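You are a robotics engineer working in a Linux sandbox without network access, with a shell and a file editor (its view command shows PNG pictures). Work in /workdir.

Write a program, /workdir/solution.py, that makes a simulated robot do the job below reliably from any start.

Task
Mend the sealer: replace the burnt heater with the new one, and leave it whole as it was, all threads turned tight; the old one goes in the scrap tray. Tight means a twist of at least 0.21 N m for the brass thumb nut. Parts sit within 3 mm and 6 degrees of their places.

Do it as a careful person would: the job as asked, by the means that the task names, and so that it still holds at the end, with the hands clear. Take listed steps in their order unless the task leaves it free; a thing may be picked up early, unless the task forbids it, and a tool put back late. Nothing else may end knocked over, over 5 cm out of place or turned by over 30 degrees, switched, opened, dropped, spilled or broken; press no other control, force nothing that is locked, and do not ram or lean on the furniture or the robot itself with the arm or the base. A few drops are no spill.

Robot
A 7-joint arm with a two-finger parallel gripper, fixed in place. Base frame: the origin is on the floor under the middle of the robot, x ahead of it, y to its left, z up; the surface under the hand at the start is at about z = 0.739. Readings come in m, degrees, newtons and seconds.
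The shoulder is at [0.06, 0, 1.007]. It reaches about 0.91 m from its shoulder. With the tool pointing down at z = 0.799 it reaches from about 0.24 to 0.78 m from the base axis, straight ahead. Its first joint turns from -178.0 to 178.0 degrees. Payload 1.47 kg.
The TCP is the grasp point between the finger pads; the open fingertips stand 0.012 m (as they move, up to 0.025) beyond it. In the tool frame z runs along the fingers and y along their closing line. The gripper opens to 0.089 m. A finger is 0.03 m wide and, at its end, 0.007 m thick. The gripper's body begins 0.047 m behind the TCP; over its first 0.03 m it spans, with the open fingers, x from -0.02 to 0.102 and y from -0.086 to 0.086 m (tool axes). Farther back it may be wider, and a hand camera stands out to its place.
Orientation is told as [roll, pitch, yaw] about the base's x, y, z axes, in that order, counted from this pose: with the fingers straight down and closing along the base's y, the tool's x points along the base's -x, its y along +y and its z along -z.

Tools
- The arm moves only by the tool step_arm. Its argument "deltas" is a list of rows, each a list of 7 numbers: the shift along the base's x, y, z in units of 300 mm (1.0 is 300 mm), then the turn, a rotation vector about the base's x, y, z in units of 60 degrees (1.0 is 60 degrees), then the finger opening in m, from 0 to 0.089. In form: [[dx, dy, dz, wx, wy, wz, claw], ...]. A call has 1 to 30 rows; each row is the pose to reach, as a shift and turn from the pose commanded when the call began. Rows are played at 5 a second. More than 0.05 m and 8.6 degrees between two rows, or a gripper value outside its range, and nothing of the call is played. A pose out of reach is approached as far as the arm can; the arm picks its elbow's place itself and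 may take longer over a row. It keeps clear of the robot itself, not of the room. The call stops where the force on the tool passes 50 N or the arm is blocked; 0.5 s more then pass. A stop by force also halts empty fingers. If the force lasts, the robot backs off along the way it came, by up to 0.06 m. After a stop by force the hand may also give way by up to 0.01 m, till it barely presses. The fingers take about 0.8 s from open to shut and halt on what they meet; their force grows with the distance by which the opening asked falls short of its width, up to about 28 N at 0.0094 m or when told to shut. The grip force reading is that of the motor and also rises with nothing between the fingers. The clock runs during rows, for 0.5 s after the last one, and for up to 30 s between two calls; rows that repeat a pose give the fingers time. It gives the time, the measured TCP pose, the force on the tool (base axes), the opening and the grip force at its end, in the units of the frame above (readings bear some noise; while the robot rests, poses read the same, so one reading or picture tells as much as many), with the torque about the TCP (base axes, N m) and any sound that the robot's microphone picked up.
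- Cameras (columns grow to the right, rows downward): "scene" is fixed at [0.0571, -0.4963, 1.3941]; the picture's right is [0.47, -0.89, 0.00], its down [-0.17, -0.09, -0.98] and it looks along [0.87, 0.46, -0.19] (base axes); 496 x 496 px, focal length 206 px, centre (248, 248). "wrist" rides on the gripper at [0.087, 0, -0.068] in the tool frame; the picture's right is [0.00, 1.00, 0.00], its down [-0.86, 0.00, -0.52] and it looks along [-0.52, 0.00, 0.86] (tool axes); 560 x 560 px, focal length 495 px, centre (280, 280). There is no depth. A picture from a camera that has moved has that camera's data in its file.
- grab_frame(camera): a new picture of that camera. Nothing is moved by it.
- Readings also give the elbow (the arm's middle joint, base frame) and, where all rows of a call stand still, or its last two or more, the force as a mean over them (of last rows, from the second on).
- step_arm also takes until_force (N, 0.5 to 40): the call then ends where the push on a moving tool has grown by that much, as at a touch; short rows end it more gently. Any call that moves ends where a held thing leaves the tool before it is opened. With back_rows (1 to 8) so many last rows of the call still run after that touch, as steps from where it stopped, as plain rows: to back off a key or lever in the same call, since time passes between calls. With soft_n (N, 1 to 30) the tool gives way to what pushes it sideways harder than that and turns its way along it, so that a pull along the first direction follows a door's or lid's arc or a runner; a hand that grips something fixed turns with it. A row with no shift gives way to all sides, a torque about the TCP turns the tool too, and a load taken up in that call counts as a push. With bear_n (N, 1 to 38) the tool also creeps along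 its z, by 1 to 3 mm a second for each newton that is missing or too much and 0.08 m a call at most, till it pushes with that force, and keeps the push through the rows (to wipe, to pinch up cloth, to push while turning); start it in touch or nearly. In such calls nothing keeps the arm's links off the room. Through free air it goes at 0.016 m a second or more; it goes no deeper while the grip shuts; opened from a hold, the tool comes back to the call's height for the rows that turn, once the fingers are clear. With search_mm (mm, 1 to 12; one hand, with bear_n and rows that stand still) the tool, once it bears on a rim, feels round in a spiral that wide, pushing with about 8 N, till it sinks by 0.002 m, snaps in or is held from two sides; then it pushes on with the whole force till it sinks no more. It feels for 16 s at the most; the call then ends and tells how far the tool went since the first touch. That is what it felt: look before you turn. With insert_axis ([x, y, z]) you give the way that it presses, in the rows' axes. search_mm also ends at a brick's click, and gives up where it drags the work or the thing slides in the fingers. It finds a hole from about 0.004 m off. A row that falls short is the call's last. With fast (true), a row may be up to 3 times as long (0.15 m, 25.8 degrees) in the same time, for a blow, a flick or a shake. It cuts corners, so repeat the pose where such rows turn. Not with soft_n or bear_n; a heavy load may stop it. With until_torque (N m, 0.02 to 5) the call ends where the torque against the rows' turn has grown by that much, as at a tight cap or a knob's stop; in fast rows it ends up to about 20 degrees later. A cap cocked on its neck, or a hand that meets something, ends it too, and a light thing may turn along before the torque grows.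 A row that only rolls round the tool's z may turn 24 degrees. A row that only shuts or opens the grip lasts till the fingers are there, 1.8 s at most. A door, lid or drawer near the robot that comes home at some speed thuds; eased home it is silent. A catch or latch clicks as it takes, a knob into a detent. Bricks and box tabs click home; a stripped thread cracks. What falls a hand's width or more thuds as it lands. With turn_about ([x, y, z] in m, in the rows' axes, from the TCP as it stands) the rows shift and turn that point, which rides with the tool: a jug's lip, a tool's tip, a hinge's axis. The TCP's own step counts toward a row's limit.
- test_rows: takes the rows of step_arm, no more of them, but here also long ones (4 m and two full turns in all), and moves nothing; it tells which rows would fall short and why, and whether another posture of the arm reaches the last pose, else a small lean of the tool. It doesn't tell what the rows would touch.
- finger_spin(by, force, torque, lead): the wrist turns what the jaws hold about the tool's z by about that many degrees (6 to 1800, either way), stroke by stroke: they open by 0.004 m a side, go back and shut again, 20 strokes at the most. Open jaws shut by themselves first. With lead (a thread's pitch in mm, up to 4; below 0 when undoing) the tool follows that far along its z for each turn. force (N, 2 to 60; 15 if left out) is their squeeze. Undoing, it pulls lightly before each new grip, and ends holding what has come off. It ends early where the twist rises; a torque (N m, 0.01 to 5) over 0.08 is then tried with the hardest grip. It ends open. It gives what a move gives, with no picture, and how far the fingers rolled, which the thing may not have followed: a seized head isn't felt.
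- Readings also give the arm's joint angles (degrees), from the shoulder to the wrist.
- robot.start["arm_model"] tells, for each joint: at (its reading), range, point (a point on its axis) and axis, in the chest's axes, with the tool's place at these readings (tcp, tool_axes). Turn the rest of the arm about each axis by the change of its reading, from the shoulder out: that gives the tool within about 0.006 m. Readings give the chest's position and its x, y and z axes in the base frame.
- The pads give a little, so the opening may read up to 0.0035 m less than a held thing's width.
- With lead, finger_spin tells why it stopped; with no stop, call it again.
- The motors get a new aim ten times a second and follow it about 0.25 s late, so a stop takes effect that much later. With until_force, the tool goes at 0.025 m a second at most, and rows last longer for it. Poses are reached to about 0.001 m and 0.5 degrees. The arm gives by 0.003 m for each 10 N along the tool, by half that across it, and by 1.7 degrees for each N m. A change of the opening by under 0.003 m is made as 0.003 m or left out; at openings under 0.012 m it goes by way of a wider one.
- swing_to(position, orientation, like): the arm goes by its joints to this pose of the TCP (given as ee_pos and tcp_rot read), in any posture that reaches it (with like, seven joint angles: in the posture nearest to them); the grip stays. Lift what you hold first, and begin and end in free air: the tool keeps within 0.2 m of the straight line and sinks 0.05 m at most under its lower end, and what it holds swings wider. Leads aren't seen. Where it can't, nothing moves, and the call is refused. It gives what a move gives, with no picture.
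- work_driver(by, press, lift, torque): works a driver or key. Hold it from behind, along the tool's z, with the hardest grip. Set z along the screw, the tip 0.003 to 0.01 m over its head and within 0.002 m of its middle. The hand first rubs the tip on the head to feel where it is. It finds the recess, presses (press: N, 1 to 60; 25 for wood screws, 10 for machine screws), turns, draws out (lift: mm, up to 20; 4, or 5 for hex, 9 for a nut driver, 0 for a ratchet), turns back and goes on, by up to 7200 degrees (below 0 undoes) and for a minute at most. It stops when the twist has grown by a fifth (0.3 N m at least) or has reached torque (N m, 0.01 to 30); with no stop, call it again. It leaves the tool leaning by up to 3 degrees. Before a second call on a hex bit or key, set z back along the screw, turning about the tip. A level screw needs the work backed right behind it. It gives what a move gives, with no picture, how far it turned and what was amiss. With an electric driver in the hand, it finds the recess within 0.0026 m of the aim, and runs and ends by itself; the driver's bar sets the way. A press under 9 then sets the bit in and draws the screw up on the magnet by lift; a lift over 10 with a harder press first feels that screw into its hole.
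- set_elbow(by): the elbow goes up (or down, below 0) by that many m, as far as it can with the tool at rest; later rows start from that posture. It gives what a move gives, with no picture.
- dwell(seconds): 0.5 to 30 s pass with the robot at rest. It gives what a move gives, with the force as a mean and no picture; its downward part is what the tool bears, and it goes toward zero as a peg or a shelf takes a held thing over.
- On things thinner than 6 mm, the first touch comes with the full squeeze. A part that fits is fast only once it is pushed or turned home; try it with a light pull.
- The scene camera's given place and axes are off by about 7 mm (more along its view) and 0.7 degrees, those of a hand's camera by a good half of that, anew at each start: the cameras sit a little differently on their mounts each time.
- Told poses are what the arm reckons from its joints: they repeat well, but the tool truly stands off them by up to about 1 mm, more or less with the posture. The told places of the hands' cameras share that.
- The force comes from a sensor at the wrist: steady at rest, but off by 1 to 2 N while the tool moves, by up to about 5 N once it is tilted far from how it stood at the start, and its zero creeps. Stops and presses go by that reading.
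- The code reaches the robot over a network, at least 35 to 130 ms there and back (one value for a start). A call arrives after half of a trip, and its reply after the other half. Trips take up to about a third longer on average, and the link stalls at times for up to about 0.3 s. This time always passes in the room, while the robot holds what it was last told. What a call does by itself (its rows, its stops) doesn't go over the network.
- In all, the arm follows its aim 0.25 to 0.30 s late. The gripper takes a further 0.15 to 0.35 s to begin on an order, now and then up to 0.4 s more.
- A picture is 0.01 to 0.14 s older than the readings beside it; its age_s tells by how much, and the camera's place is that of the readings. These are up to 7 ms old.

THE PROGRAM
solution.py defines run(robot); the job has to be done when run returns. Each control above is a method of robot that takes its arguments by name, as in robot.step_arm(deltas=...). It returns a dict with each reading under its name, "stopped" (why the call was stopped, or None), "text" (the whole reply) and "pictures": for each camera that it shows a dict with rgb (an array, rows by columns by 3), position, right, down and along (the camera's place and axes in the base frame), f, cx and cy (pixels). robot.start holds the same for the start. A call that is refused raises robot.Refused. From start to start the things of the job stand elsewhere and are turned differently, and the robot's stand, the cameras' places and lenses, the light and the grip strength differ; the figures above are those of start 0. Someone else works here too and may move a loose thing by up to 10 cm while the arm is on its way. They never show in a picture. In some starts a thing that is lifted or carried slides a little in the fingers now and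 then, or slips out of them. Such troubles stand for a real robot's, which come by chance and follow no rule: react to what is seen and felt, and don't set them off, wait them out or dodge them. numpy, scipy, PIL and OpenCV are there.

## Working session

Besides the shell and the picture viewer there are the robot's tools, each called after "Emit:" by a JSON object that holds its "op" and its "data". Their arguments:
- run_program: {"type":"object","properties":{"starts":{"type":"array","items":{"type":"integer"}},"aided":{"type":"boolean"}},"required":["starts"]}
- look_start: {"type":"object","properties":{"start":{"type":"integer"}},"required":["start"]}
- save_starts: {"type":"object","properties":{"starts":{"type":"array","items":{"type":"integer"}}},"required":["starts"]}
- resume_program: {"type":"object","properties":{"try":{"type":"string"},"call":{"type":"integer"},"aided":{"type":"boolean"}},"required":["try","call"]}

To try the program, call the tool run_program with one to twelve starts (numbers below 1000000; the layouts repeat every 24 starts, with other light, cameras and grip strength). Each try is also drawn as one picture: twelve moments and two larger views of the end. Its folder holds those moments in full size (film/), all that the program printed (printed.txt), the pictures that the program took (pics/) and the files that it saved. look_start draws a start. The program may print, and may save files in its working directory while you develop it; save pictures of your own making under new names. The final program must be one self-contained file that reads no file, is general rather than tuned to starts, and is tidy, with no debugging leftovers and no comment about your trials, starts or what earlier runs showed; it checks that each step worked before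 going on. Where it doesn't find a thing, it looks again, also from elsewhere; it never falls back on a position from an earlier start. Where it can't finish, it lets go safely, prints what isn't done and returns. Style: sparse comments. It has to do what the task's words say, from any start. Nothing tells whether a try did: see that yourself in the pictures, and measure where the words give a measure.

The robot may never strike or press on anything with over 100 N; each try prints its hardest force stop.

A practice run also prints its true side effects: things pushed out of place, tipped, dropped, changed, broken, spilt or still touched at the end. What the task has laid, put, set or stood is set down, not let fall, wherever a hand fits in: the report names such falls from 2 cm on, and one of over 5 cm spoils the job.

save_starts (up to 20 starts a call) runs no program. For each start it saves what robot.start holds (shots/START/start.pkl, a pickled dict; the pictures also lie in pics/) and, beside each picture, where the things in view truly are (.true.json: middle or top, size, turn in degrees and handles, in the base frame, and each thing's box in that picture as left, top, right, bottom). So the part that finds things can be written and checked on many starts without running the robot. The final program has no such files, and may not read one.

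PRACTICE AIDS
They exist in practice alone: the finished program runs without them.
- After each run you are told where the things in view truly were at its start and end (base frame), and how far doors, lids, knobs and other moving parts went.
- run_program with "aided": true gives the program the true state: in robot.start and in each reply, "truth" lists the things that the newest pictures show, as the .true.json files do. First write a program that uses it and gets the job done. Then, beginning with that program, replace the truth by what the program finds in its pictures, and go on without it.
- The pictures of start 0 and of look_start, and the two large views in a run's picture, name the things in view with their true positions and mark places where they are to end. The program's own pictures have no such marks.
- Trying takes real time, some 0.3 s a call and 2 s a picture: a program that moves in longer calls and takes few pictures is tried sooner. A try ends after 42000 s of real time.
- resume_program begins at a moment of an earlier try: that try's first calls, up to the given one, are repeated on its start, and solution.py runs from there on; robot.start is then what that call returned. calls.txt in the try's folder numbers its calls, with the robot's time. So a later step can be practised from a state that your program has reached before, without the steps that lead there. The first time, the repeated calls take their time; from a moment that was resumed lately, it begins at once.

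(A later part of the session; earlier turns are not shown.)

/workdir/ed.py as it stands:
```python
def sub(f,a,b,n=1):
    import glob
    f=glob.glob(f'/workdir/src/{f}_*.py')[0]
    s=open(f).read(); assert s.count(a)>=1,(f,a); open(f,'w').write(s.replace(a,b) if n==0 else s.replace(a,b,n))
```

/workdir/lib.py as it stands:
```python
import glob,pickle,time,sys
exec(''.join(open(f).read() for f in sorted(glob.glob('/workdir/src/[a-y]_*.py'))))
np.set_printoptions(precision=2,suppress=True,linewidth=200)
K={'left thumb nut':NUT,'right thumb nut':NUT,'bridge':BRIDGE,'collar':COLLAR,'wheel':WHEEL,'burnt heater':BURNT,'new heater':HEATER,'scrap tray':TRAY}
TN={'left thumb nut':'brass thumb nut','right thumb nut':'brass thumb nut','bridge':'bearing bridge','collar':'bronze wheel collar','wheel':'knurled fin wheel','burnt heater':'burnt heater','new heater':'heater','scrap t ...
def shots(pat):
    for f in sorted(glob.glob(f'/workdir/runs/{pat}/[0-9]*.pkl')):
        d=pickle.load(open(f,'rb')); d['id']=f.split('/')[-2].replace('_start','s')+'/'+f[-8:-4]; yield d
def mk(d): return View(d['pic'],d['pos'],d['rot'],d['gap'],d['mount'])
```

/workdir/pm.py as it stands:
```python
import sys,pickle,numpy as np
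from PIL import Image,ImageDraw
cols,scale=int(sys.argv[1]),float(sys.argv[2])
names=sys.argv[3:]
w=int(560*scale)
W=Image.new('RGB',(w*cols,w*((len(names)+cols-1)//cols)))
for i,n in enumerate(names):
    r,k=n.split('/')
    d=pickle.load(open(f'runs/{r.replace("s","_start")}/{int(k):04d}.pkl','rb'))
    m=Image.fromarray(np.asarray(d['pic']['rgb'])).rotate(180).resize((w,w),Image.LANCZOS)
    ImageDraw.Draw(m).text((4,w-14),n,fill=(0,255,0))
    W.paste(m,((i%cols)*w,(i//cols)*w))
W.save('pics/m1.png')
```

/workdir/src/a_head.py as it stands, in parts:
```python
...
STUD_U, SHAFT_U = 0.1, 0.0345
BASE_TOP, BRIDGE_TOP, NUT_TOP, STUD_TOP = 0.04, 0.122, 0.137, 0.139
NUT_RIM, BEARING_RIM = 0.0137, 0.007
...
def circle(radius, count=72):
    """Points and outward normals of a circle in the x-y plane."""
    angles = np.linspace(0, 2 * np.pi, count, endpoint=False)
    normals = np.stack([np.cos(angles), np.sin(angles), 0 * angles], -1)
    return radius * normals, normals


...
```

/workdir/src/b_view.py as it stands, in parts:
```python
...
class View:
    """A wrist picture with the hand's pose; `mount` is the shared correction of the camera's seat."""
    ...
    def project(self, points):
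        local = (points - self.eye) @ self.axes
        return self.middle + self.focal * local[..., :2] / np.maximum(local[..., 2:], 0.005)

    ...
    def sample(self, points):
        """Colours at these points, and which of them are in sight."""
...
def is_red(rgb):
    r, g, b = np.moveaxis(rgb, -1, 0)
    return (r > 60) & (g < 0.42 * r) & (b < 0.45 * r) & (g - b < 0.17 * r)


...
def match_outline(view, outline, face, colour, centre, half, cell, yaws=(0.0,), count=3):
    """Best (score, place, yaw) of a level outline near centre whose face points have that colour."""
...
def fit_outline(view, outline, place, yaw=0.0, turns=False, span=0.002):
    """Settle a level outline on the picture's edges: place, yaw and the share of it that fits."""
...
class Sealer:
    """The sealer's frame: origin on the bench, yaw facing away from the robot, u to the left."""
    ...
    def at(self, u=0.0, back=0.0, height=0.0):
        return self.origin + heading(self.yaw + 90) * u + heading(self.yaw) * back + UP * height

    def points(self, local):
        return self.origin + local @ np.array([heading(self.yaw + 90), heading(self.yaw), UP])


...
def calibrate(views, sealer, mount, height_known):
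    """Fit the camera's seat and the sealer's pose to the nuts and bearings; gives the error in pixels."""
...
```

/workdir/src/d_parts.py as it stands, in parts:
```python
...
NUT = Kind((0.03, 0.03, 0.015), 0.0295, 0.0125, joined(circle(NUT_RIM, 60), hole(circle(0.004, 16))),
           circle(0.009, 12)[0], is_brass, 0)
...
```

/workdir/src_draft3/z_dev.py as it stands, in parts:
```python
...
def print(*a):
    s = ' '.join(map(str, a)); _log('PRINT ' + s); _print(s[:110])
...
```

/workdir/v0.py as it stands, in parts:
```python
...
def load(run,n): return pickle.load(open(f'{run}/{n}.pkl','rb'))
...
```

Emit:
{"op": "run_program", "data": {"starts": [101,106,108,109,111,113,114,115,116,117,118,119]}}

```text
start 101: the program ran to its end; ended at 1120 s after 541 calls; force stops 0; side effects: none; picture: runs/022_start101/film.png
truly, at the start (base frame, m): insulating washer middle [0.669, 0.274, 0.788], turned -45.0 degrees; insulating washer middle [0.718, 0.226, 0.788], turned -45.0 degrees; heater middle [0.563, 0.244, 0.754], turned -91.0 degrees; heater middle [0.718, 0.226, 0.804], turned -45.0 degrees; knurled fin wheel middle [0.669, 0.274, 0.829], turned -45.0 degrees; knurled fin wheel middle [0.718, 0.226, 0.829], turned -45.0 degrees; bronze wheel collar middle [0.669, 0.274, 0.848], turned -45.0 degrees; bronze wheel collar middle [0.718, 0.226, 0.848], turned -45.0 degrees; bearing bridge middle [0.694, 0.25, 0.86], turned -45.0 degrees; brass thumb nut middle [0.622, 0.32, 0.873], turned -45.0 degrees; brass thumb nut middle [0.765, 0.18, 0.873], turned -45.0 degrees; burnt heater middle [0.669, 0.274, 0.804], turned -45.0 degrees; scrap tray top [0.497, 0.41, 0.747], turned -170.0 degrees; scrap tray middle [0.497, 0.41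, 0.758], turned -170.0 degrees
truly, at the end (base frame, m): knurled fin wheel middle [0.669, 0.274, 0.829], turned -45.0 degrees; knurled fin wheel middle [0.718, 0.226, 0.829], turned -45.0 degrees; bearing bridge middle [0.693, 0.25, 0.86], turned -45.0 degrees; brass thumb nut middle [0.622, 0.32, 0.873], turned -9.0 degrees; brass thumb nut middle [0.765, 0.18, 0.873], turned -19.0 degrees; burnt heater middle [0.498, 0.406, 0.758], turned -50.0 degrees; scrap tray top [0.497, 0.41, 0.747], turned -170.0 degrees; scrap tray middle [0.497, 0.41, 0.758], turned -170.0 degrees
Trying again: the new heater slid in the fingers
The sealer is mended.

start 106: the program ran to its end; ended at 919 s after 494 calls; force stops 0; side effects: none; picture: runs/022_start106/film.png
truly, at the start (base frame, m): insulating washer middle [0.661, 0.167, 0.787], turned -58.0 degrees; insulating washer middle [0.698, 0.109, 0.787], turned -58.0 degrees; heater middle [0.553, 0.339, 0.753], turned 62.0 degrees; heater middle [0.698, 0.109, 0.803], turned -58.0 degrees; knurled fin wheel middle [0.661, 0.167, 0.828], turned -58.0 degrees; knurled fin wheel middle [0.698, 0.109, 0.828], turned -58.0 degrees; bronze wheel collar middle [0.661, 0.167, 0.847], turned -58.0 degrees; bronze wheel collar middle [0.698, 0.109, 0.847], turned -58.0 degrees; bearing bridge middle [0.679, 0.138, 0.859], turned -58.0 degrees; brass thumb nut middle [0.626, 0.222, 0.872], turned -58.0 degrees; brass thumb nut middle [0.733, 0.053, 0.872], turned -58.0 degrees; burnt heater middle [0.661, 0.167, 0.803], turned -58.0 degrees; scrap tray top [0.647, 0.544, 0.746], turned -58.0 degrees
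truly, at the end (base frame, m): knurled fin wheel middle [0.661, 0.167, 0.828], turned -57.0 degrees; knurled fin wheel middle [0.698, 0.109, 0.828], turned -58.0 degrees; bearing bridge middle [0.679, 0.138, 0.859], turned -58.0 degrees; brass thumb nut middle [0.626, 0.222, 0.872], turned -21.0 degrees; brass thumb nut middle [0.733, 0.053, 0.872], turned -34.0 degrees; burnt heater middle [0.647, 0.544, 0.757], turned 32.0 degrees; scrap tray top [0.647, 0.544, 0.746], turned -58.0 degrees
Trying again: the collar was not gripped
The sealer is mended.

start 108: the program ran to its end; ended at 1100 s after 524 calls; force stops 0; side effects: none; picture: runs/022_start108/film.png
truly, at the start (base frame, m): insulating washer middle [0.33, -0.62, 0.777], turned -140.0 degrees; insulating washer middle [0.278, -0.665, 0.777], turned -140.0 degrees; heater middle [0.181, -0.582, 0.743], turned 84.0 degrees; heater middle [0.278, -0.665, 0.793], turned -140.0 degrees; knurled fin wheel middle [0.33, -0.62, 0.818], turned -140.0 degrees; knurled fin wheel middle [0.278, -0.665, 0.818], turned -140.0 degrees; bronze wheel collar middle [0.33, -0.62, 0.837], turned -140.0 degrees; bronze wheel collar middle [0.278, -0.665, 0.837], turned -140.0 degrees; bearing bridge middle [0.304, -0.642, 0.849], turned -140.0 degrees; brass thumb nut middle [0.38, -0.578, 0.862], turned -140.0 degrees; brass thumb nut middle [0.228, -0.707, 0.862], turned -140.0 degrees; burnt heater middle [0.331, -0.62, 0.793], turned -140.0 degrees; scrap tray top [0.702, -0.555, 0.736], turned -140.0 degrees
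truly, at the end (base frame, m): knurled fin wheel middle [0.33, -0.62, 0.818], turned -139.0 degrees; knurled fin wheel middle [0.278, -0.665, 0.818], turned -140.0 degrees; bearing bridge middle [0.305, -0.642, 0.849], turned -140.0 degrees; brass thumb nut middle [0.38, -0.578, 0.862], turned -102.0 degrees; brass thumb nut middle [0.228, -0.707, 0.862], turned -43.0 degrees; burnt heater middle [0.694, -0.548, 0.747], turned -50.0 degrees; scrap tray top [0.702, -0.555, 0.736], turned -140.0 degrees
Trying again: the right thumb nut was not gripped
The sealer is mended.

start 109: the program ran to its end; ended at 896 s after 475 calls; force stops 0; side effects: none; picture: runs/022_start109/film.png
truly, at the start (base frame, m): heater middle [0.552, -0.607, 0.744], turned -42.0 degrees; knurled fin wheel middle [0.516, -0.467, 0.818], turned -133.0 degrees; knurled fin wheel middle [0.469, -0.517, 0.818], turned -133.0 degrees; bearing bridge middle [0.492, -0.492, 0.85], turned -133.0 degrees; brass thumb nut middle [0.561, -0.42, 0.862], turned -133.0 degrees; brass thumb nut middle [0.424, -0.565, 0.862], turned -133.0 degrees; scrap tray top [0.669, -0.256, 0.737], turned -33.0 degrees
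truly, at the end (base frame, m): knurled fin wheel middle [0.516, -0.467, 0.818], turned -133.0 degrees; knurled fin wheel middle [0.469, -0.517, 0.818], turned -133.0 degrees; bearing bridge middle [0.492, -0.492, 0.85], turned -133.0 degrees; brass thumb nut middle [0.561, -0.42, 0.862], turned -101.0 degrees; brass thumb nut middle [0.424, -0.565, 0.862], turned -124.0 degrees; burnt heater middle [0.669, -0.257, 0.748], turned -132.0 degrees; scrap tray top [0.669, -0.256, 0.737], turned -33.0 degrees
Trying again: a move was stopped (stopped in row 9: the held thing left the tool; the commanded pose is now th
Trying again: a move was stopped (stopped in row 3: the held thing left the tool; the commanded pose is now th
The sealer is mended.

start 111: the program ran to its end; ended at 918 s after 480 calls; force stops 0; side effects: none; picture: runs/022_start111/film.png
truly, at the start (base frame, m): insulating washer middle [0.524, 0.448, 0.78], turned -33.0 degrees; insulating washer middle [0.582, 0.411, 0.78], turned -33.0 degrees; heater middle [0.434, 0.369, 0.746], turned -116.0 degrees; heater middle [0.582, 0.411, 0.796], turned -33.0 degrees; knurled fin wheel middle [0.524, 0.448, 0.82], turned -33.0 degrees; knurled fin wheel middle [0.582, 0.411, 0.82], turned -33.0 degrees; bronze wheel collar middle [0.524, 0.448, 0.84], turned -33.0 degrees; bronze wheel collar middle [0.582, 0.411, 0.84], turned -33.0 degrees; bearing bridge middle [0.553, 0.43, 0.852], turned -33.0 degrees; brass thumb nut middle [0.468, 0.483, 0.864], turned -33.0 degrees; brass thumb nut middle [0.637, 0.376, 0.864], turned -33.0 degrees; burnt heater middle [0.523, 0.448, 0.796], turned -33.0 degrees; scrap tray top [0.355, 0.613, 0.739], turned -125.0 degrees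; scrap tray middle [0.355, 0.613, 0.75], turned -125.0 degrees
truly, at the end (base frame, m): knurled fin wheel middle [0.523, 0.448, 0.82], turned -33.0 degrees; knurled fin wheel middle [0.582, 0.411, 0.82], turned -33.0 degrees; bearing bridge middle [0.552, 0.43, 0.852], turned -33.0 degrees; brass thumb nut middle [0.468, 0.483, 0.864], turned 3.0 degrees; brass thumb nut middle [0.637, 0.376, 0.864], turned 3.0 degrees; burnt heater middle [0.358, 0.61, 0.75], turned -35.0 degrees; scrap tray top [0.355, 0.613, 0.739], turned -125.0 degrees
Trying again: the right thumb nut was not gripped
The sealer is mended.

start 113: the program ran to its end; ended at 1048 s after 555 calls; force stops 0; side effects: none; picture: runs/022_start113/film.png
truly, at the start (base frame, m): heater middle [0.448, -0.215, 0.759], turned 103.0 degrees; knurled fin wheel middle [0.623, -0.283, 0.833], turned -93.0 degrees; knurled fin wheel middle [0.619, -0.351, 0.833], turned -93.0 degrees; bearing bridge middle [0.621, -0.317, 0.865], turned -93.0 degrees; scrap tray top [0.83, 0.032, 0.752], turned -93.0 degrees
truly, at the end (base frame, m): knurled fin wheel middle [0.623, -0.283, 0.833], turned -93.0 degrees; knurled fin wheel middle [0.619, -0.351, 0.833], turned -93.0 degrees; bearing bridge middle [0.62, -0.316, 0.865], turned -93.0 degrees; burnt heater middle [0.831, 0.032, 0.763], turned -25.0 degrees; scrap tray top [0.83, 0.032, 0.752], turned -93.0 degrees
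Trying again: a move was stopped (stopped in row 9: the held thing left the tool; the commanded pose is now th
Trying again: a move was stopped (stopped in row 8: the held thing left the tool; the commanded pose is now th
Trying again: a move was stopped (stopped in row 3: the held thing left the tool; the commanded pose is now th
Trying again: the bridge slid in the fingers
Trying again: the bridge slid in the fingers
Trying again: the bridge slid in the fingers
The sealer is mended.

start 114: the program ran to its end; ended at 979 s after 503 calls; force stops 0; side effects: none; picture: runs/022_start114/film.png
truly, at the start (base frame, m): insulating washer middle [0.662, 0.182, 0.784], turned -54.0 degrees; insulating washer middle [0.703, 0.126, 0.784], turned -54.0 degrees; heater middle [0.548, 0.123, 0.75], turned -74.0 degrees; heater middle [0.702, 0.126, 0.8], turned -54.0 degrees; knurled fin wheel middle [0.662, 0.182, 0.825], turned -54.0 degrees; knurled fin wheel middle [0.703, 0.126, 0.825], turned -54.0 degrees; bronze wheel collar middle [0.662, 0.182, 0.844], turned -54.0 degrees; bronze wheel collar middle [0.703, 0.126, 0.844], turned -54.0 degrees; bearing bridge middle [0.682, 0.154, 0.856], turned -54.0 degrees; brass thumb nut middle [0.624, 0.236, 0.869], turned -54.0 degrees; brass thumb nut middle [0.741, 0.073, 0.869], turned -54.0 degrees; burnt heater middle [0.662, 0.182, 0.8], turned -54.0 degrees; scrap tray top [0.628, 0.558, 0.743], turned -54.0 degrees
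truly, at the end (base frame, m): knurled fin wheel middle [0.662, 0.182, 0.825], turned -54.0 degrees; knurled fin wheel middle [0.703, 0.126, 0.825], turned -54.0 degrees; bearing bridge middle [0.682, 0.155, 0.856], turned -54.0 degrees; brass thumb nut middle [0.624, 0.236, 0.869], turned -19.0 degrees; brass thumb nut middle [0.741, 0.073, 0.869], turned -30.0 degrees; burnt heater middle [0.627, 0.558, 0.754], turned 25.0 degrees; scrap tray top [0.628, 0.558, 0.743], turned -54.0 degrees
Trying again: the wheel did not come off
Trying again: the right thumb nut was not gripped
The sealer is mended.

start 115: the program ran to its end; ended at 957 s after 495 calls; force stops 0; side effects: none; picture: runs/022_start115/film.png
truly, at the start (base frame, m): insulating washer middle [0.42, -0.506, 0.783], turned -127.0 degrees; insulating washer middle [0.378, -0.561, 0.783], turned -127.0 degrees; heater middle [0.307, -0.377, 0.749], turned -5.0 degrees; heater middle [0.378, -0.561, 0.799], turned -127.0 degrees; knurled fin wheel middle [0.42, -0.506, 0.823], turned -127.0 degrees; knurled fin wheel middle [0.378, -0.561, 0.823], turned -127.0 degrees; bronze wheel collar middle [0.42, -0.506, 0.843], turned -127.0 degrees; bronze wheel collar middle [0.378, -0.561, 0.843], turned -127.0 degrees; bearing bridge middle [0.399, -0.534, 0.855], turned -127.0 degrees; brass thumb nut middle [0.459, -0.454, 0.867], turned -127.0 degrees; brass thumb nut middle [0.338, -0.614, 0.867], turned -127.0 degrees; burnt heater middle [0.42, -0.506, 0.799], turned -127.0 degrees; scrap tray top [0.768, -0.362, 0.742], turned -127.0 degrees
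truly, at the end (base frame, m): knurled fin wheel middle [0.42, -0.506, 0.823], turned -127.0 degrees; knurled fin wheel middle [0.378, -0.561, 0.823], turned -127.0 degrees; bearing bridge middle [0.399, -0.534, 0.855], turned -127.0 degrees; brass thumb nut middle [0.459, -0.454, 0.867], turned -89.0 degrees; brass thumb nut middle [0.338, -0.614, 0.867], turned -104.0 degrees; burnt heater middle [0.768, -0.362, 0.753], turned -45.0 degrees; scrap tray top [0.768, -0.362, 0.742], turned -127.0 degrees
Trying again: the bridge left no room for the fingers
The sealer is mended.

start 116: the program ran to its end; ended at 1003 s after 512 calls; force stops 0; side effects: none; picture: runs/022_start116/film.png
truly, at the start (base frame, m): insulating washer middle [0.624, 0.277, 0.792], turned -50.0 degrees; insulating washer middle [0.669, 0.224, 0.792], turned -50.0 degrees; heater middle [0.474, 0.42, 0.758], turned -54.0 degrees; knurled fin wheel middle [0.624, 0.277, 0.833], turned -50.0 degrees; knurled fin wheel middle [0.669, 0.224, 0.833], turned -50.0 degrees; bearing bridge middle [0.646, 0.25, 0.864], turned -50.0 degrees; brass thumb nut middle [0.581, 0.327, 0.877], turned -50.0 degrees; brass thumb nut middle [0.711, 0.174, 0.877], turned -50.0 degrees; burnt heater middle [0.624, 0.277, 0.808], turned -50.0 degrees; scrap tray top [0.557, 0.648, 0.751], turned -50.0 degrees
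truly, at the end (base frame, m): knurled fin wheel middle [0.624, 0.276, 0.833], turned -50.0 degrees; knurled fin wheel middle [0.669, 0.224, 0.833], turned -50.0 degrees; bearing bridge middle [0.646, 0.251, 0.864], turned -50.0 degrees; brass thumb nut middle [0.581, 0.327, 0.877], turned -15.0 degrees; brass thumb nut middle [0.711, 0.174, 0.877], turned -24.0 degrees; burnt heater middle [0.558, 0.647, 0.762], turned 30.0 degrees; scrap tray top [0.557, 0.648, 0.751], turned -50.0 degrees
Trying again: the new heater left no room for the fingers
Trying again: the collar slid in the fingers
The sealer is mended.

start 117: the program ran to its end; ended at 144 s after 106 calls; force stops 0; side effects: none; picture: runs/022_start117/film.png
truly, at the start (base frame, m): insulating washer middle [0.653, 0.232, 0.78], turned -52.0 degrees; insulating washer middle [0.696, 0.178, 0.78], turned -52.0 degrees; heater middle [0.567, 0.117, 0.746], turned 160.0 degrees; heater middle [0.696, 0.178, 0.796], turned -52.0 degrees; knurled fin wheel middle [0.653, 0.232, 0.82], turned -52.0 degrees; knurled fin wheel middle [0.696, 0.178, 0.82], turned -52.0 degrees; bronze wheel collar middle [0.653, 0.232, 0.84], turned -52.0 degrees; bronze wheel collar middle [0.696, 0.178, 0.84], turned -52.0 degrees; bearing bridge middle [0.675, 0.205, 0.852], turned -52.0 degrees; brass thumb nut middle [0.613, 0.284, 0.864], turned -52.0 degrees; brass thumb nut middle [0.737, 0.127, 0.864], turned -52.0 degrees; burnt heater middle [0.653, 0.232, 0.796], turned -52.0 degrees; scrap tray top [0.6, 0.605, 0.739], turned -52.0 degrees
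truly, at the end (base frame, m): insulating washer middle [0.653, 0.232, 0.78], turned -52.0 degrees; insulating washer middle [0.696, 0.178, 0.78], turned -52.0 degrees; heater middle [0.567, 0.117, 0.746], turned 160.0 degrees; knurled fin wheel middle [0.653, 0.232, 0.82], turned -52.0 degrees; knurled fin wheel middle [0.696, 0.178, 0.82], turned -52.0 degrees; bronze wheel collar middle [0.653, 0.232, 0.84], turned -52.0 degrees; bronze wheel collar middle [0.696, 0.178, 0.84], turned -52.0 degrees; bearing bridge middle [0.675, 0.205, 0.852], turned -52.0 degrees; brass thumb nut middle [0.613, 0.284, 0.864], turned -52.0 degrees; brass thumb nut middle [0.737, 0.127, 0.864], turned -52.0 degrees; burnt heater middle [0.653, 0.232, 0.796], turned -52.0 degrees; scrap tray top [0.6, 0.605, 0.739], turned -52.0 degrees; leaflet middle [0.963, 0.368, 0.868], turned -50.0 degrees
Trying again: the sealer could not be measured
Trying again: the sealer could not be measured
Stopped because the sealer could not be measured.
Not done: replace the heater.

start 118: the program ran to its end; ended at 1081 s after 518 calls; force stops 0; side effects: none; picture: runs/022_start118/film.png
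truly, at the start (base frame, m): insulating washer middle [0.467, -0.525, 0.789], turned -122.0 degrees; heater middle [0.326, -0.532, 0.755], turned 154.0 degrees; knurled fin wheel middle [0.467, -0.525, 0.83], turned -122.0 degrees; knurled fin wheel middle [0.43, -0.584, 0.83], turned -122.0 degrees; bronze wheel collar middle [0.467, -0.525, 0.849], turned -122.0 degrees; bearing bridge middle [0.448, -0.555, 0.861], turned -122.0 degrees; brass thumb nut middle [0.501, -0.47, 0.874], turned -122.0 degrees; brass thumb nut middle [0.396, -0.64, 0.874], turned -122.0 degrees; burnt heater middle [0.467, -0.525, 0.805], turned -122.0 degrees; scrap tray top [0.799, -0.348, 0.748], turned -122.0 degrees
truly, at the end (base frame, m): knurled fin wheel middle [0.467, -0.525, 0.83], turned -122.0 degrees; knurled fin wheel middle [0.43, -0.584, 0.83], turned -122.0 degrees; bearing bridge middle [0.449, -0.554, 0.861], turned -122.0 degrees; brass thumb nut middle [0.501, -0.47, 0.874], turned -124.0 degrees; brass thumb nut middle [0.396, -0.64, 0.874], turned -27.0 degrees; burnt heater middle [0.799, -0.348, 0.759], turned -32.0 degrees; scrap tray top [0.799, -0.348, 0.748], turned -122.0 degrees
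The sealer is mended.

start 119: the program ran to its end; ended at 941 s after 499 calls; force stops 0; side effects: none; picture: runs/022_start119/film.png
truly, at the start (base frame, m): insulating washer middle [0.624, 0.236, 0.787], turned -58.0 degrees; insulating washer middle [0.661, 0.177, 0.787], turned -58.0 degrees; heater middle [0.53, 0.397, 0.753], turned -115.0 degrees; heater middle [0.661, 0.177, 0.803], turned -58.0 degrees; knurled fin wheel middle [0.624, 0.236, 0.828], turned -58.0 degrees; knurled fin wheel middle [0.661, 0.177, 0.828], turned -58.0 degrees; bronze wheel collar middle [0.624, 0.236, 0.847], turned -58.0 degrees; bronze wheel collar middle [0.661, 0.177, 0.847], turned -58.0 degrees; bearing bridge middle [0.643, 0.206, 0.859], turned -58.0 degrees; brass thumb nut middle [0.589, 0.291, 0.872], turned -58.0 degrees; brass thumb nut middle [0.696, 0.122, 0.872], turned -58.0 degrees; burnt heater middle [0.624, 0.236, 0.803], turned -58.0 degrees; scrap tray top [0.612, 0.612, 0.746], turned -58.0 degrees
truly, at the end (base frame, m): knurled fin wheel middle [0.624, 0.236, 0.828], turned 122.0 degrees; knurled fin wheel middle [0.661, 0.177, 0.828], turned -58.0 degrees; bearing bridge middle [0.642, 0.207, 0.859], turned -58.0 degrees; brass thumb nut middle [0.589, 0.291, 0.872], turned -31.0 degrees; brass thumb nut middle [0.696, 0.122, 0.872], turned -28.0 degrees; burnt heater middle [0.611, 0.612, 0.757], turned 27.0 degrees; scrap tray top [0.612, 0.612, 0.746], turned -58.0 degrees
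Trying again: a move was stopped (stopped in row 7: the held thing left the tool; the commanded pose is now th
Trying again: the collar slid in the fingers
The sealer is mended.
```

```bash
cd /workdir; grep -E 'LOOK|PRINT' runs/022_start117/log.txt | cut -c1-60 | sed 's/LOOK prepare.//; s/ None//; s/measure_sealer.//' | tr '\n' ';'; python3 pm.py 4 0.55 $(grep -E 'LOOK.*look_from' runs/022_start117/log.txt | head -8 | awk '{print "022s117/"$1}')
```

```text
4 sweep;7 sweep;10 sweep;13 sweep;16 sweep;19 sweep;22 sweep;26 look_from;29 look_from;31 look_from;33 look_from;38 look_from;40 look_from;42 look_from;PRINT Trying again: the sealer could not be measured;48 sweep;51 sweep;54 sweep;57 sweep;60 sweep;63 sweep;66 sweep;70 look_from;73 look_from;PRINT Trying again: the sealer could not be measured;79 sweep;82 sweep;85 sweep;88 sweep;91 sweep;94 sweep;97 sweep;101 look_from;104 look_from;PRINT Stopped because the sealer could not be measured.;PRINT Not done: replace the heater.;
```

View /workdir/pics/m1.png

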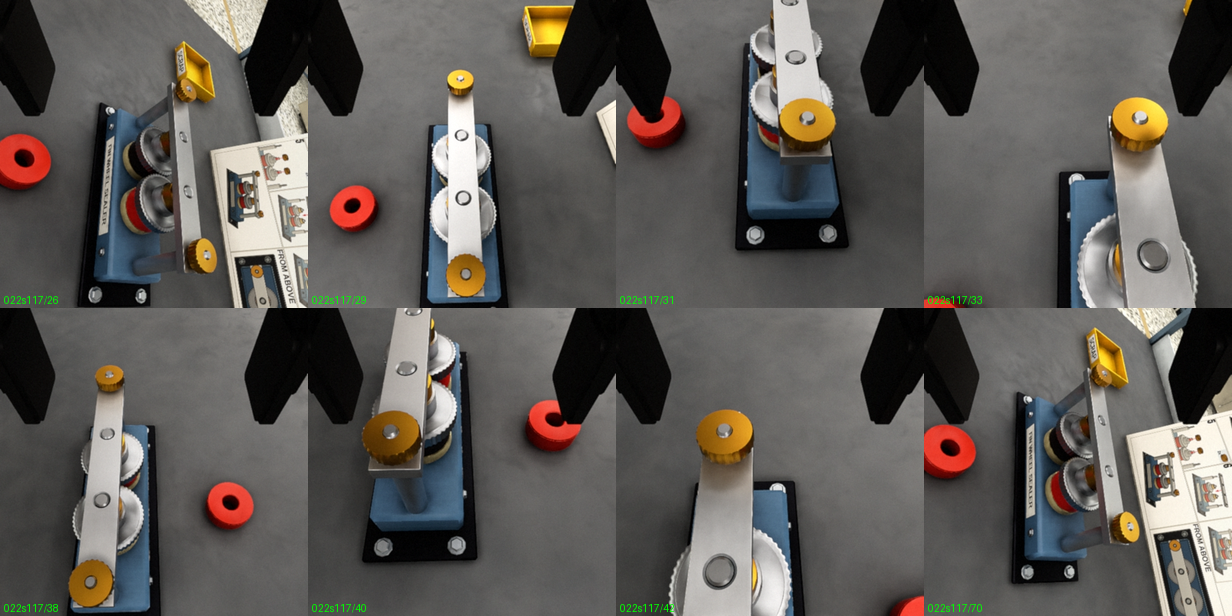

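```bash
cd /workdir && cat > t_cal1.py <<'E'
from lib import *
import lib
D=list(shots('022_start117'))
for d in D:
    if d['where'].endswith('look_from'): print(d['id'],np.round(d['sealer'][0]*1000),round(d['sealer'][1],1),np.round(d['mount']*[1e3,1e3,1e3,1,1,1],1))
mount=np.zeros(6)
V=[View(d['pic'],d['pos'],d['rot'],d['gap'],mount) for d in D if d['where'].endswith('look_from')][:7]
S=Sealer(*[d for d in D if d['where'].endswith('look_from')][0]['sealer'])
for v in V[:2]:
    for u in(-.1,.1):
        p=S.at(u,0,NUT_TOP)
        f=match_outline(v,circle(NUT_RIM,32),circle(.009,12)[0],is_brass,p,.025,.001)
        print(u,[(round(s,2),np.round((q-p)*1000)) for s,q,_ in f], f and fit_outline(v,circle(NUT_RIM),f[0][1])[2])
E
python3 t_cal1.py
```

```text
022s117/0026 [680. 209. 740.] 37.2 [0. 0. 0. 0. 0. 0.]
022s117/0029 [680. 209. 740.] 37.2 [0. 0. 0. 0. 0. 0.]
022s117/0031 [653. 187. 720.] 42.2 [17.2 -1.   1.7  0.3  2.2 -3.1]
022s117/0033 [653. 187. 720.] 42.2 [17.2 -1.   1.7  0.3  2.2 -3.1]
022s117/0038 [653. 187. 720.] 42.2 [17.2 -1.   1.7  0.3  2.2 -3.1]
022s117/0040 [653. 187. 720.] 42.2 [17.2 -1.   1.7  0.3  2.2 -3.1]
022s117/0042 [653. 187. 720.] 42.2 [17.2 -1.   1.7  0.3  2.2 -3.1]
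022s117/0070 [704. 181. 740.] 31.9 [17.2 -1.   1.7  0.3  2.2 -3.1]
022s117/0073 [704. 181. 740.] 31.9 [17.2 -1.   1.7  0.3  2.2 -3.1]
022s117/0101 [703. 180. 740.] 32.3 [17.2 -1.   1.7  0.3  2.2 -3.1]
022s117/0104 [703. 180. 740.] 32.3 [17.2 -1.   1.7  0.3  2.2 -3.1]
-0.1 [(np.float64(0.85), array([-11., -14.,   0.]))] 0.9861111111111112
0.1 [(np.float64(0.41), array([-15.,   0.,   0.])), (np.float64(0.31), array([ 6., 15.,  0.])), (np.float64(0.29), array([ 10., -10.,   0.]))] 0.75
-0.1 [(np.float64(0.82), array([-4., -6.,  0.])), (np.float64(0.17), array([ 22., -24.,   0.]))] 0.9722222222222222
0.1 [(np.float64(0.88), array([  2., -20.,   0.]))] 0.9861111111111112
```

```bash
cd /workdir && cat > t_cal2.py <<'E'
from lib import *
from multiprocessing import Pool
def one(r):
    D=[]
    for f in sorted(glob.glob(r+'/0*.pkl'))[:16]:
        D.append(pickle.load(open(f,'rb')))
    L=[d for d in D if d['where'].endswith('look_from')][:7]
    if len(L)<7 or not D[-1]['parts']: return None
    mount=np.zeros(6); V=[View(d['pic'],d['pos'],d['rot'],d['gap'],mount) for d in L]
    S=Sealer(*L[0]['sealer']); out=[]
    for u in(-.1,.1):
        p=S.at(u,0,NUT_TOP); f=match_outline(V[1],circle(NUT_RIM,32),circle(.009,12)[0],is_brass,p,.045,.001)
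        out.append((f[0][0],np.abs(f[0][1]-p).max()*1000,f[1][0] if len(f)>1 else 0))
    mount[:]=D[-1]['mount']; S=Sealer(*D[-1]['sealer']); sc=[]
    for i,v in enumerate(V):
        for u in(-.1,.1):
            p=S.at(u,0,NUT_TOP)
            if v.sample(p+circle(NUT_RIM)[0])[1].mean()>.85:
                f=match_outline(v,circle(NUT_RIM,32),circle(.009,12)[0],is_brass,p,.025,.001)
                sc.append((i,u,f[0][0] if f else 0,np.linalg.norm(f[0][1]-p)*1000 if f else 99))
    return r.split('/')[1],out,sc,mount.copy()
if __name__=='__main__':
    R=[x for x in Pool(2).map(one,sorted(glob.glob('runs/0[012]*_start*'))) if x]
    pickle.dump(R,open('/tmp/cal2.pkl','wb'))
    O=np.array([o for r in R for o in r[1]]); print(len(R),'first view: score min',O[:,0].min(),'offset max',np.sort(O[:,1])[-5:],'second',np.sort(O[:,2])[-3:])
    A=np.array([s for r in R for s in r[2]])
    for i in range(7):
        for u in(-.1,.1):
            a=A[(A[:,0]==i)&(A[:,1]==u)]
            if len(a): print(i,u,len(a),np.sort(a[:,2])[:4],np.sort(a[:,3])[-3:])
    M=np.array([r[3] for r in R])*[1e3,1e3,1e3,1,1,1]; print(M.std(0),np.abs(M).max(0))
E
time python3 t_cal2.py
```

```text
72 first view: score min 0.4707750678062439 offset max [14.7 15.3 15.7 16.3 16.3] second [0.45 0.46 0.49]
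0 -0.1 72 [0.63 0.64 0.64 0.65] [2.14 2.32 2.79]
0 0.1 72 [0.4  0.41 0.41 0.43] [ 3.55 18.02 18.71]
1 -0.1 70 [0.77 0.77 0.78 0.83] [0.76 0.99 0.99]
1 0.1 72 [0.59 0.59 0.6  0.61] [0.99 1.33 1.73]
2 -0.1 72 [0.8  0.85 0.85 0.85] [0.99 0.99 0.99]
3 0.1 72 [0.65 0.67 0.67 0.72] [0.76 0.76 0.99]
4 -0.1 72 [0.76 0.77 0.77 0.79] [1.48 1.48 1.84]
4 0.1 70 [0.73 0.76 0.77 0.77] [0.99 1.33 1.48]
5 0.1 72 [0.8  0.82 0.83 0.83] [1.48 1.48 1.48]
6 -0.1 72 [0.8  0.82 0.83 0.84] [0.76 1.33 1.48]
[2.12 1.97 4.38 0.33 0.27 0.25] [ 5.62  6.11 11.71  0.67  0.69  0.63]
real	0m5.141s
user	0m8.079s
sys	0m0.900s
```

```bash
cd /workdir && python3 - <<'E'
from ed import sub
sub('b','if len(sightings) < max(3, len(views)):','if len(sightings) < max(2, len(views)):')
sub('b','is_brass, place, 0.025, 0.001)','is_brass, place, 0.035, 0.001)')
E
cat > t_cal3.py <<'E'
from lib import *
from multiprocessing import Pool
def one(r):
    D=[pickle.load(open(f,'rb')) for f in sorted(glob.glob(r+'/0*.pkl'))[:16]]
    L=[d for d in D if d['where'].endswith('look_from')][:7]
    if len(L)<7: return None
    mount=np.zeros(6); V=[View(d['pic'],d['pos'],d['rot'],d['gap'],mount) for d in L]
    S=Sealer(*L[0]['sealer']); T=Sealer(*D[-1]['sealer']) if D[-1]['parts'] else Sealer([.675,.205,.735],38)
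    out=[]
    for n in(2,4,7):
        e=calibrate(V[1:n],S,mount,False); d=(S.origin-T.origin)*1000
        out+=[e,np.hypot(*d[:2]),d[2],S.yaw-T.yaw]
    S.origin[2]=T.origin[2]; e=calibrate(V[1:],S,mount,True); d=(S.origin-T.origin)*1000
    out+=[e,np.hypot(*d[:2]),d[2],S.yaw-T.yaw]
    reds=[is_red(V[0].sample(S.points(circle(0.0275, 36)[0][22:33] + [s * SHAFT_U, 0.0, 0.055]))[0]).mean() for s in(-1,1)]
    return r.split('/')[1],out+reds
if __name__=='__main__':
    R=[x for x in Pool(2).map(one,sorted(glob.glob('runs/0[012]*_start*'))) if x]
    A=np.array([r[1] for r in R]); print(len(R)); print('med',np.median(A,0)); print('min',A.min(0)); print('max',A.max(0))
    print([R[i][0] for i in np.abs(A).argmax(0)[:16:2]]); print([np.array(r[1]) for r in R if '117' in r[0]])
E
time python3 t_cal3.py
```

```text
73
med [0.09 3.7  0.24 0.   0.25 3.17 0.5  0.01 0.31 0.01 0.7  0.   0.31 0.01 0.   0.   0.91 0.  ]
min [  0.02   0.81  -9.74  -0.76   0.09   0.41 -11.06  -0.17   0.18   0.   -11.32  -0.09   0.18   0.    -0.    -0.01   0.82   0.  ]
max [ inf 9.02 7.41 1.61  inf 8.48 8.98 1.61  inf 5.35 9.3  1.61 0.61 0.16 0.   0.44 1.   0.  ]
['013_start20', '019_start41', '019_start41', '022_start117', '019_start41', '022_start117', '012_start17', '021_start105']
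[array([  0.05,   1.97,  -9.39,   0.46,   0.23,   1.43, -11.06,   0.42,   0.29,   0.18, -11.32,   0.45,   0.3 ,   0.16,  -0.  ,   0.44,   0.91,   0.  ])]
real	0m22.279s
user	0m38.700s
sys	0m0.881s
```

```bash
cd /workdir && cat >> t_cal3.py <<'E'
    print([(r[0],np.array(r[1][:13:4])) for r in R if max(r[1][:13:4])>.5])
E
python3 t_cal3.py | tail -1; python3 - <<'E'
import pickle,numpy as np
R=pickle.load(open('/tmp/cal2.pkl','rb'))
print([(r[0],np.round(r[1],2).tolist()) for r in R if min(o[0] for o in r[1])<.62])
E
grep -E 'LOOK.*look_from' runs/013_start20/log.txt | head -3
```

```text
[('012_start17', array([0.03, 0.21, 0.6 , 0.61])), ('013_start20', array([ inf, 0.13, 0.35, 0.35])), ('019_start41', array([ inf,  inf,  inf, 0.31]))]
[('009_start5', [[0.86, 2.3, 0.0], [0.62, 8.7, 0.32]]), ('019_start41', [[0.58, 5.7, 0.16], [0.69, 8.3, 0.43]]), ('021_start107', [[0.76, 5.3, 0.17], [0.47, 16.3, 0.42]]), ('021_start99', [[0.57, 6.7, 0.17], [0.74, 15.3, 0.45]]), ('022_start101', [[0.85, 6.3, 0.0], [0.53, 8.3, 0.44]]), ('022_start116', [[0.55, 4.3, 0.0], [0.56, 16.3, 0.46]])]
26 LOOK prepare.measure_sealer.look_from None
29 LOOK prepare.measure_sealer.look_from None
31 LOOK prepare.measure_sealer.look_from None
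```

```bash
cd /workdir && cat > t_cal4.py <<'E'
from lib import *
for r in ['013_start20','019_start41','021_start107','022_start116']:
    D=[pickle.load(open(f,'rb')) for f in sorted(glob.glob('runs/'+r+'/0*.pkl'))[:16]]
    L=[d for d in D if d['where'].endswith('look_from')][:7]
    mount=np.zeros(6); V=[View(d['pic'],d['pos'],d['rot'],d['gap'],mount) for d in L]
    S=Sealer(*L[0]['sealer']); print(r,'dz',round(D[-1]['sealer'][0][2]-.74,4),D[-1]['mount']*[1e3,1e3,1e3,1,1,1])
    for i,v in enumerate(V[1:4],1):
        for u in(-.1,.1):
            p=S.at(u,0,NUT_TOP)
            f=match_outline(v,circle(NUT_RIM,32),circle(.009,12)[0],is_brass,p,.035,.001)
            if f and f[0][0]>.3:
                q,_,sh=fit_outline(v,circle(NUT_RIM),f[0][1]); print('  ',i,u,round(f[0][0],2),np.round((f[0][1]-p)*1000),round(sh,2),round(v.sample(q+circle(NUT_RIM)[0])[1].mean(),2))
E
python3 t_cal4.py; python3 pm.py 4 0.55 013s20/29 019s41/29 021s107/29 022s116/29
```

```text
013_start20 dz -0.0049 [ 2.4   3.08 -0.99 -0.23  0.01 -0.24]
   1 -0.1 0.74 [ 4. -8.  0.] 1.0 0.82
   1 0.1 0.86 [  9. -15.   0.] 0.99 1.0
   2 -0.1 0.88 [  8. -12.   0.] 0.93 1.0
   3 0.1 0.89 [  6. -13.   0.] 0.99 1.0
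019_start41 dz 0.0097 [-1.44  1.12  5.65  0.07  0.13  0.25]
   1 -0.1 0.58 [-6. -6.  0.] 0.98 0.81
   1 0.1 0.69 [-1.  8.  0.] 0.99 1.0
   2 -0.1 0.47 [-11.   2.   0.] 0.4 1.0
   3 0.1 0.43 [-2.  6.  0.] 0.47 1.0
021_start107 dz 0.0087 [-0.39 -5.38  0.57  0.23  0.15  0.02]
   1 -0.1 0.76 [3. 5. 0.] 0.96 1.0
   1 0.1 0.47 [-4. 16.  0.] 0.89 1.0
   2 -0.1 0.48 [-4.  6.  0.] 0.97 1.0
   3 0.1 0.47 [-4.  9.  0.] 1.0 1.0
022_start116 dz 0.0074 [-0.07 -3.44  8.69  0.06  0.43  0.28]
   1 -0.1 0.55 [ 4. -1.  0.] 0.89 1.0
   1 0.1 0.56 [-5. 16.  0.] 0.94 1.0
   2 -0.1 0.46 [-5.  2.  0.] 0.83 1.0
   3 0.1 0.4 [1. 8. 0.] 0.99 1.0
```

View /workdir/pics/m1.png

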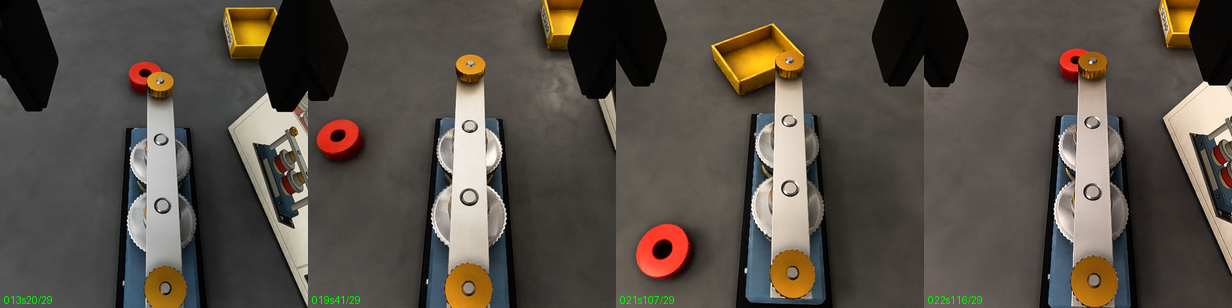

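```bash
cd /workdir && cat > t_cal5.py <<'E'
from lib import *
from multiprocessing import Pool
def one(r):
    D=[pickle.load(open(f,'rb')) for f in sorted(glob.glob(r+'/0*.pkl'))[:16]]
    L=[d for d in D if d['where'].endswith('look_from')][:7]
    if len(L)<7 or not D[-1]['parts']: return []
    out=[]; T=Sealer(*D[-1]['sealer']); S=Sealer(*L[0]['sealer'])
    for i,d in enumerate(L):
        v=View(d['pic'],d['pos'],d['rot'],d['gap'],np.zeros(6)); t=View(d['pic'],d['pos'],d['rot'],d['gap'],D[-1]['mount'])
        for u in(-.1,.1):
            px=t.project(T.at(u,0,NUT_TOP)); vis=t.sample(T.at(u,0,NUT_TOP)+circle(NUT_RIM)[0])[1].mean()
            row=[i,u,vis]
            for ol in(circle(NUT_RIM,32),NUT.outline):
                F=[m for z in(-.012,0,.012) for m in match_outline(v,ol,NUT.face,is_brass,S.at(u,0,NUT_TOP+z),.035,.001)]
                e=[np.linalg.norm(v.project(m[1])-px)*np.linalg.norm(m[1]-v.eye)/v.focal<.004 for m in F]
                row+=[max([m[0] for m,k in zip(F,e) if k],default=0),max([m[0] for m,k in zip(F,e) if not k],default=0)]
            out.append(row)
    return out
if __name__=='__main__':
    A=np.array(sum(Pool(2).map(one,sorted(glob.glob('runs/0[012]*_start*'))),[]))
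    for i in range(7):
        for u in(-.1,.1):
            a=A[(A[:,0]==i)&(A[:,1]==u)]; b=a[a[:,2]>.75]
            print(i,u,len(b),'rim true',np.sort(b[:,3])[:2],'false',np.sort(a[:,4])[-2:],'| hole true',np.sort(b[:,5])[:2],'false',np.sort(a[:,6])[-2:])
E
time python3 t_cal5.py
```

```text
0 -0.1 72 rim true [0.63 0.65] false [0.48 0.48] | hole true [0.61 0.61] false [0.39 0.4 ]
0 0.1 72 rim true [0.42 0.43] false [0.53 0.55] | hole true [0.43 0.44] false [0.41 0.41]
1 -0.1 72 rim true [0.7  0.75] false [0.19 0.45] | hole true [0.72 0.75] false [0.17 0.17]
1 0.1 72 rim true [0.63 0.63] false [0.47 0.51] | hole true [0.58 0.59] false [0.4  0.41]
2 -0.1 72 rim true [0.79 0.81] false [0.35 0.37] | hole true [0.75 0.75] false [0.   0.29]
2 0.1 0 rim true [] false [0.   0.19] | hole true [] false [0.   0.19]
3 -0.1 0 rim true [] false [0. 0.] | hole true [] false [0. 0.]
3 0.1 72 rim true [0.63 0.68] false [0.43 0.44] | hole true [0.66 0.67] false [0.34 0.35]
4 -0.1 72 rim true [0.75 0.77] false [0.47 0.48] | hole true [0.71 0.71] false [0.39 0.4 ]
4 0.1 71 rim true [0.73 0.74] false [0.44 0.49] | hole true [0.74 0.76] false [0.17 0.17]
5 -0.1 0 rim true [] false [0. 0.] | hole true [] false [0. 0.]
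5 0.1 72 rim true [0.74 0.76] false [0.   0.32] | hole true [0.72 0.76] false [0.   0.28]
6 -0.1 72 rim true [0.72 0.74] false [0.42 0.44] | hole true [0.7  0.73] false [0.   0.29]
6 0.1 0 rim true [] false [0. 0.] | hole true [] false [0. 0.]
real	0m28.739s
user	0m50.621s
sys	0m1.161s
```

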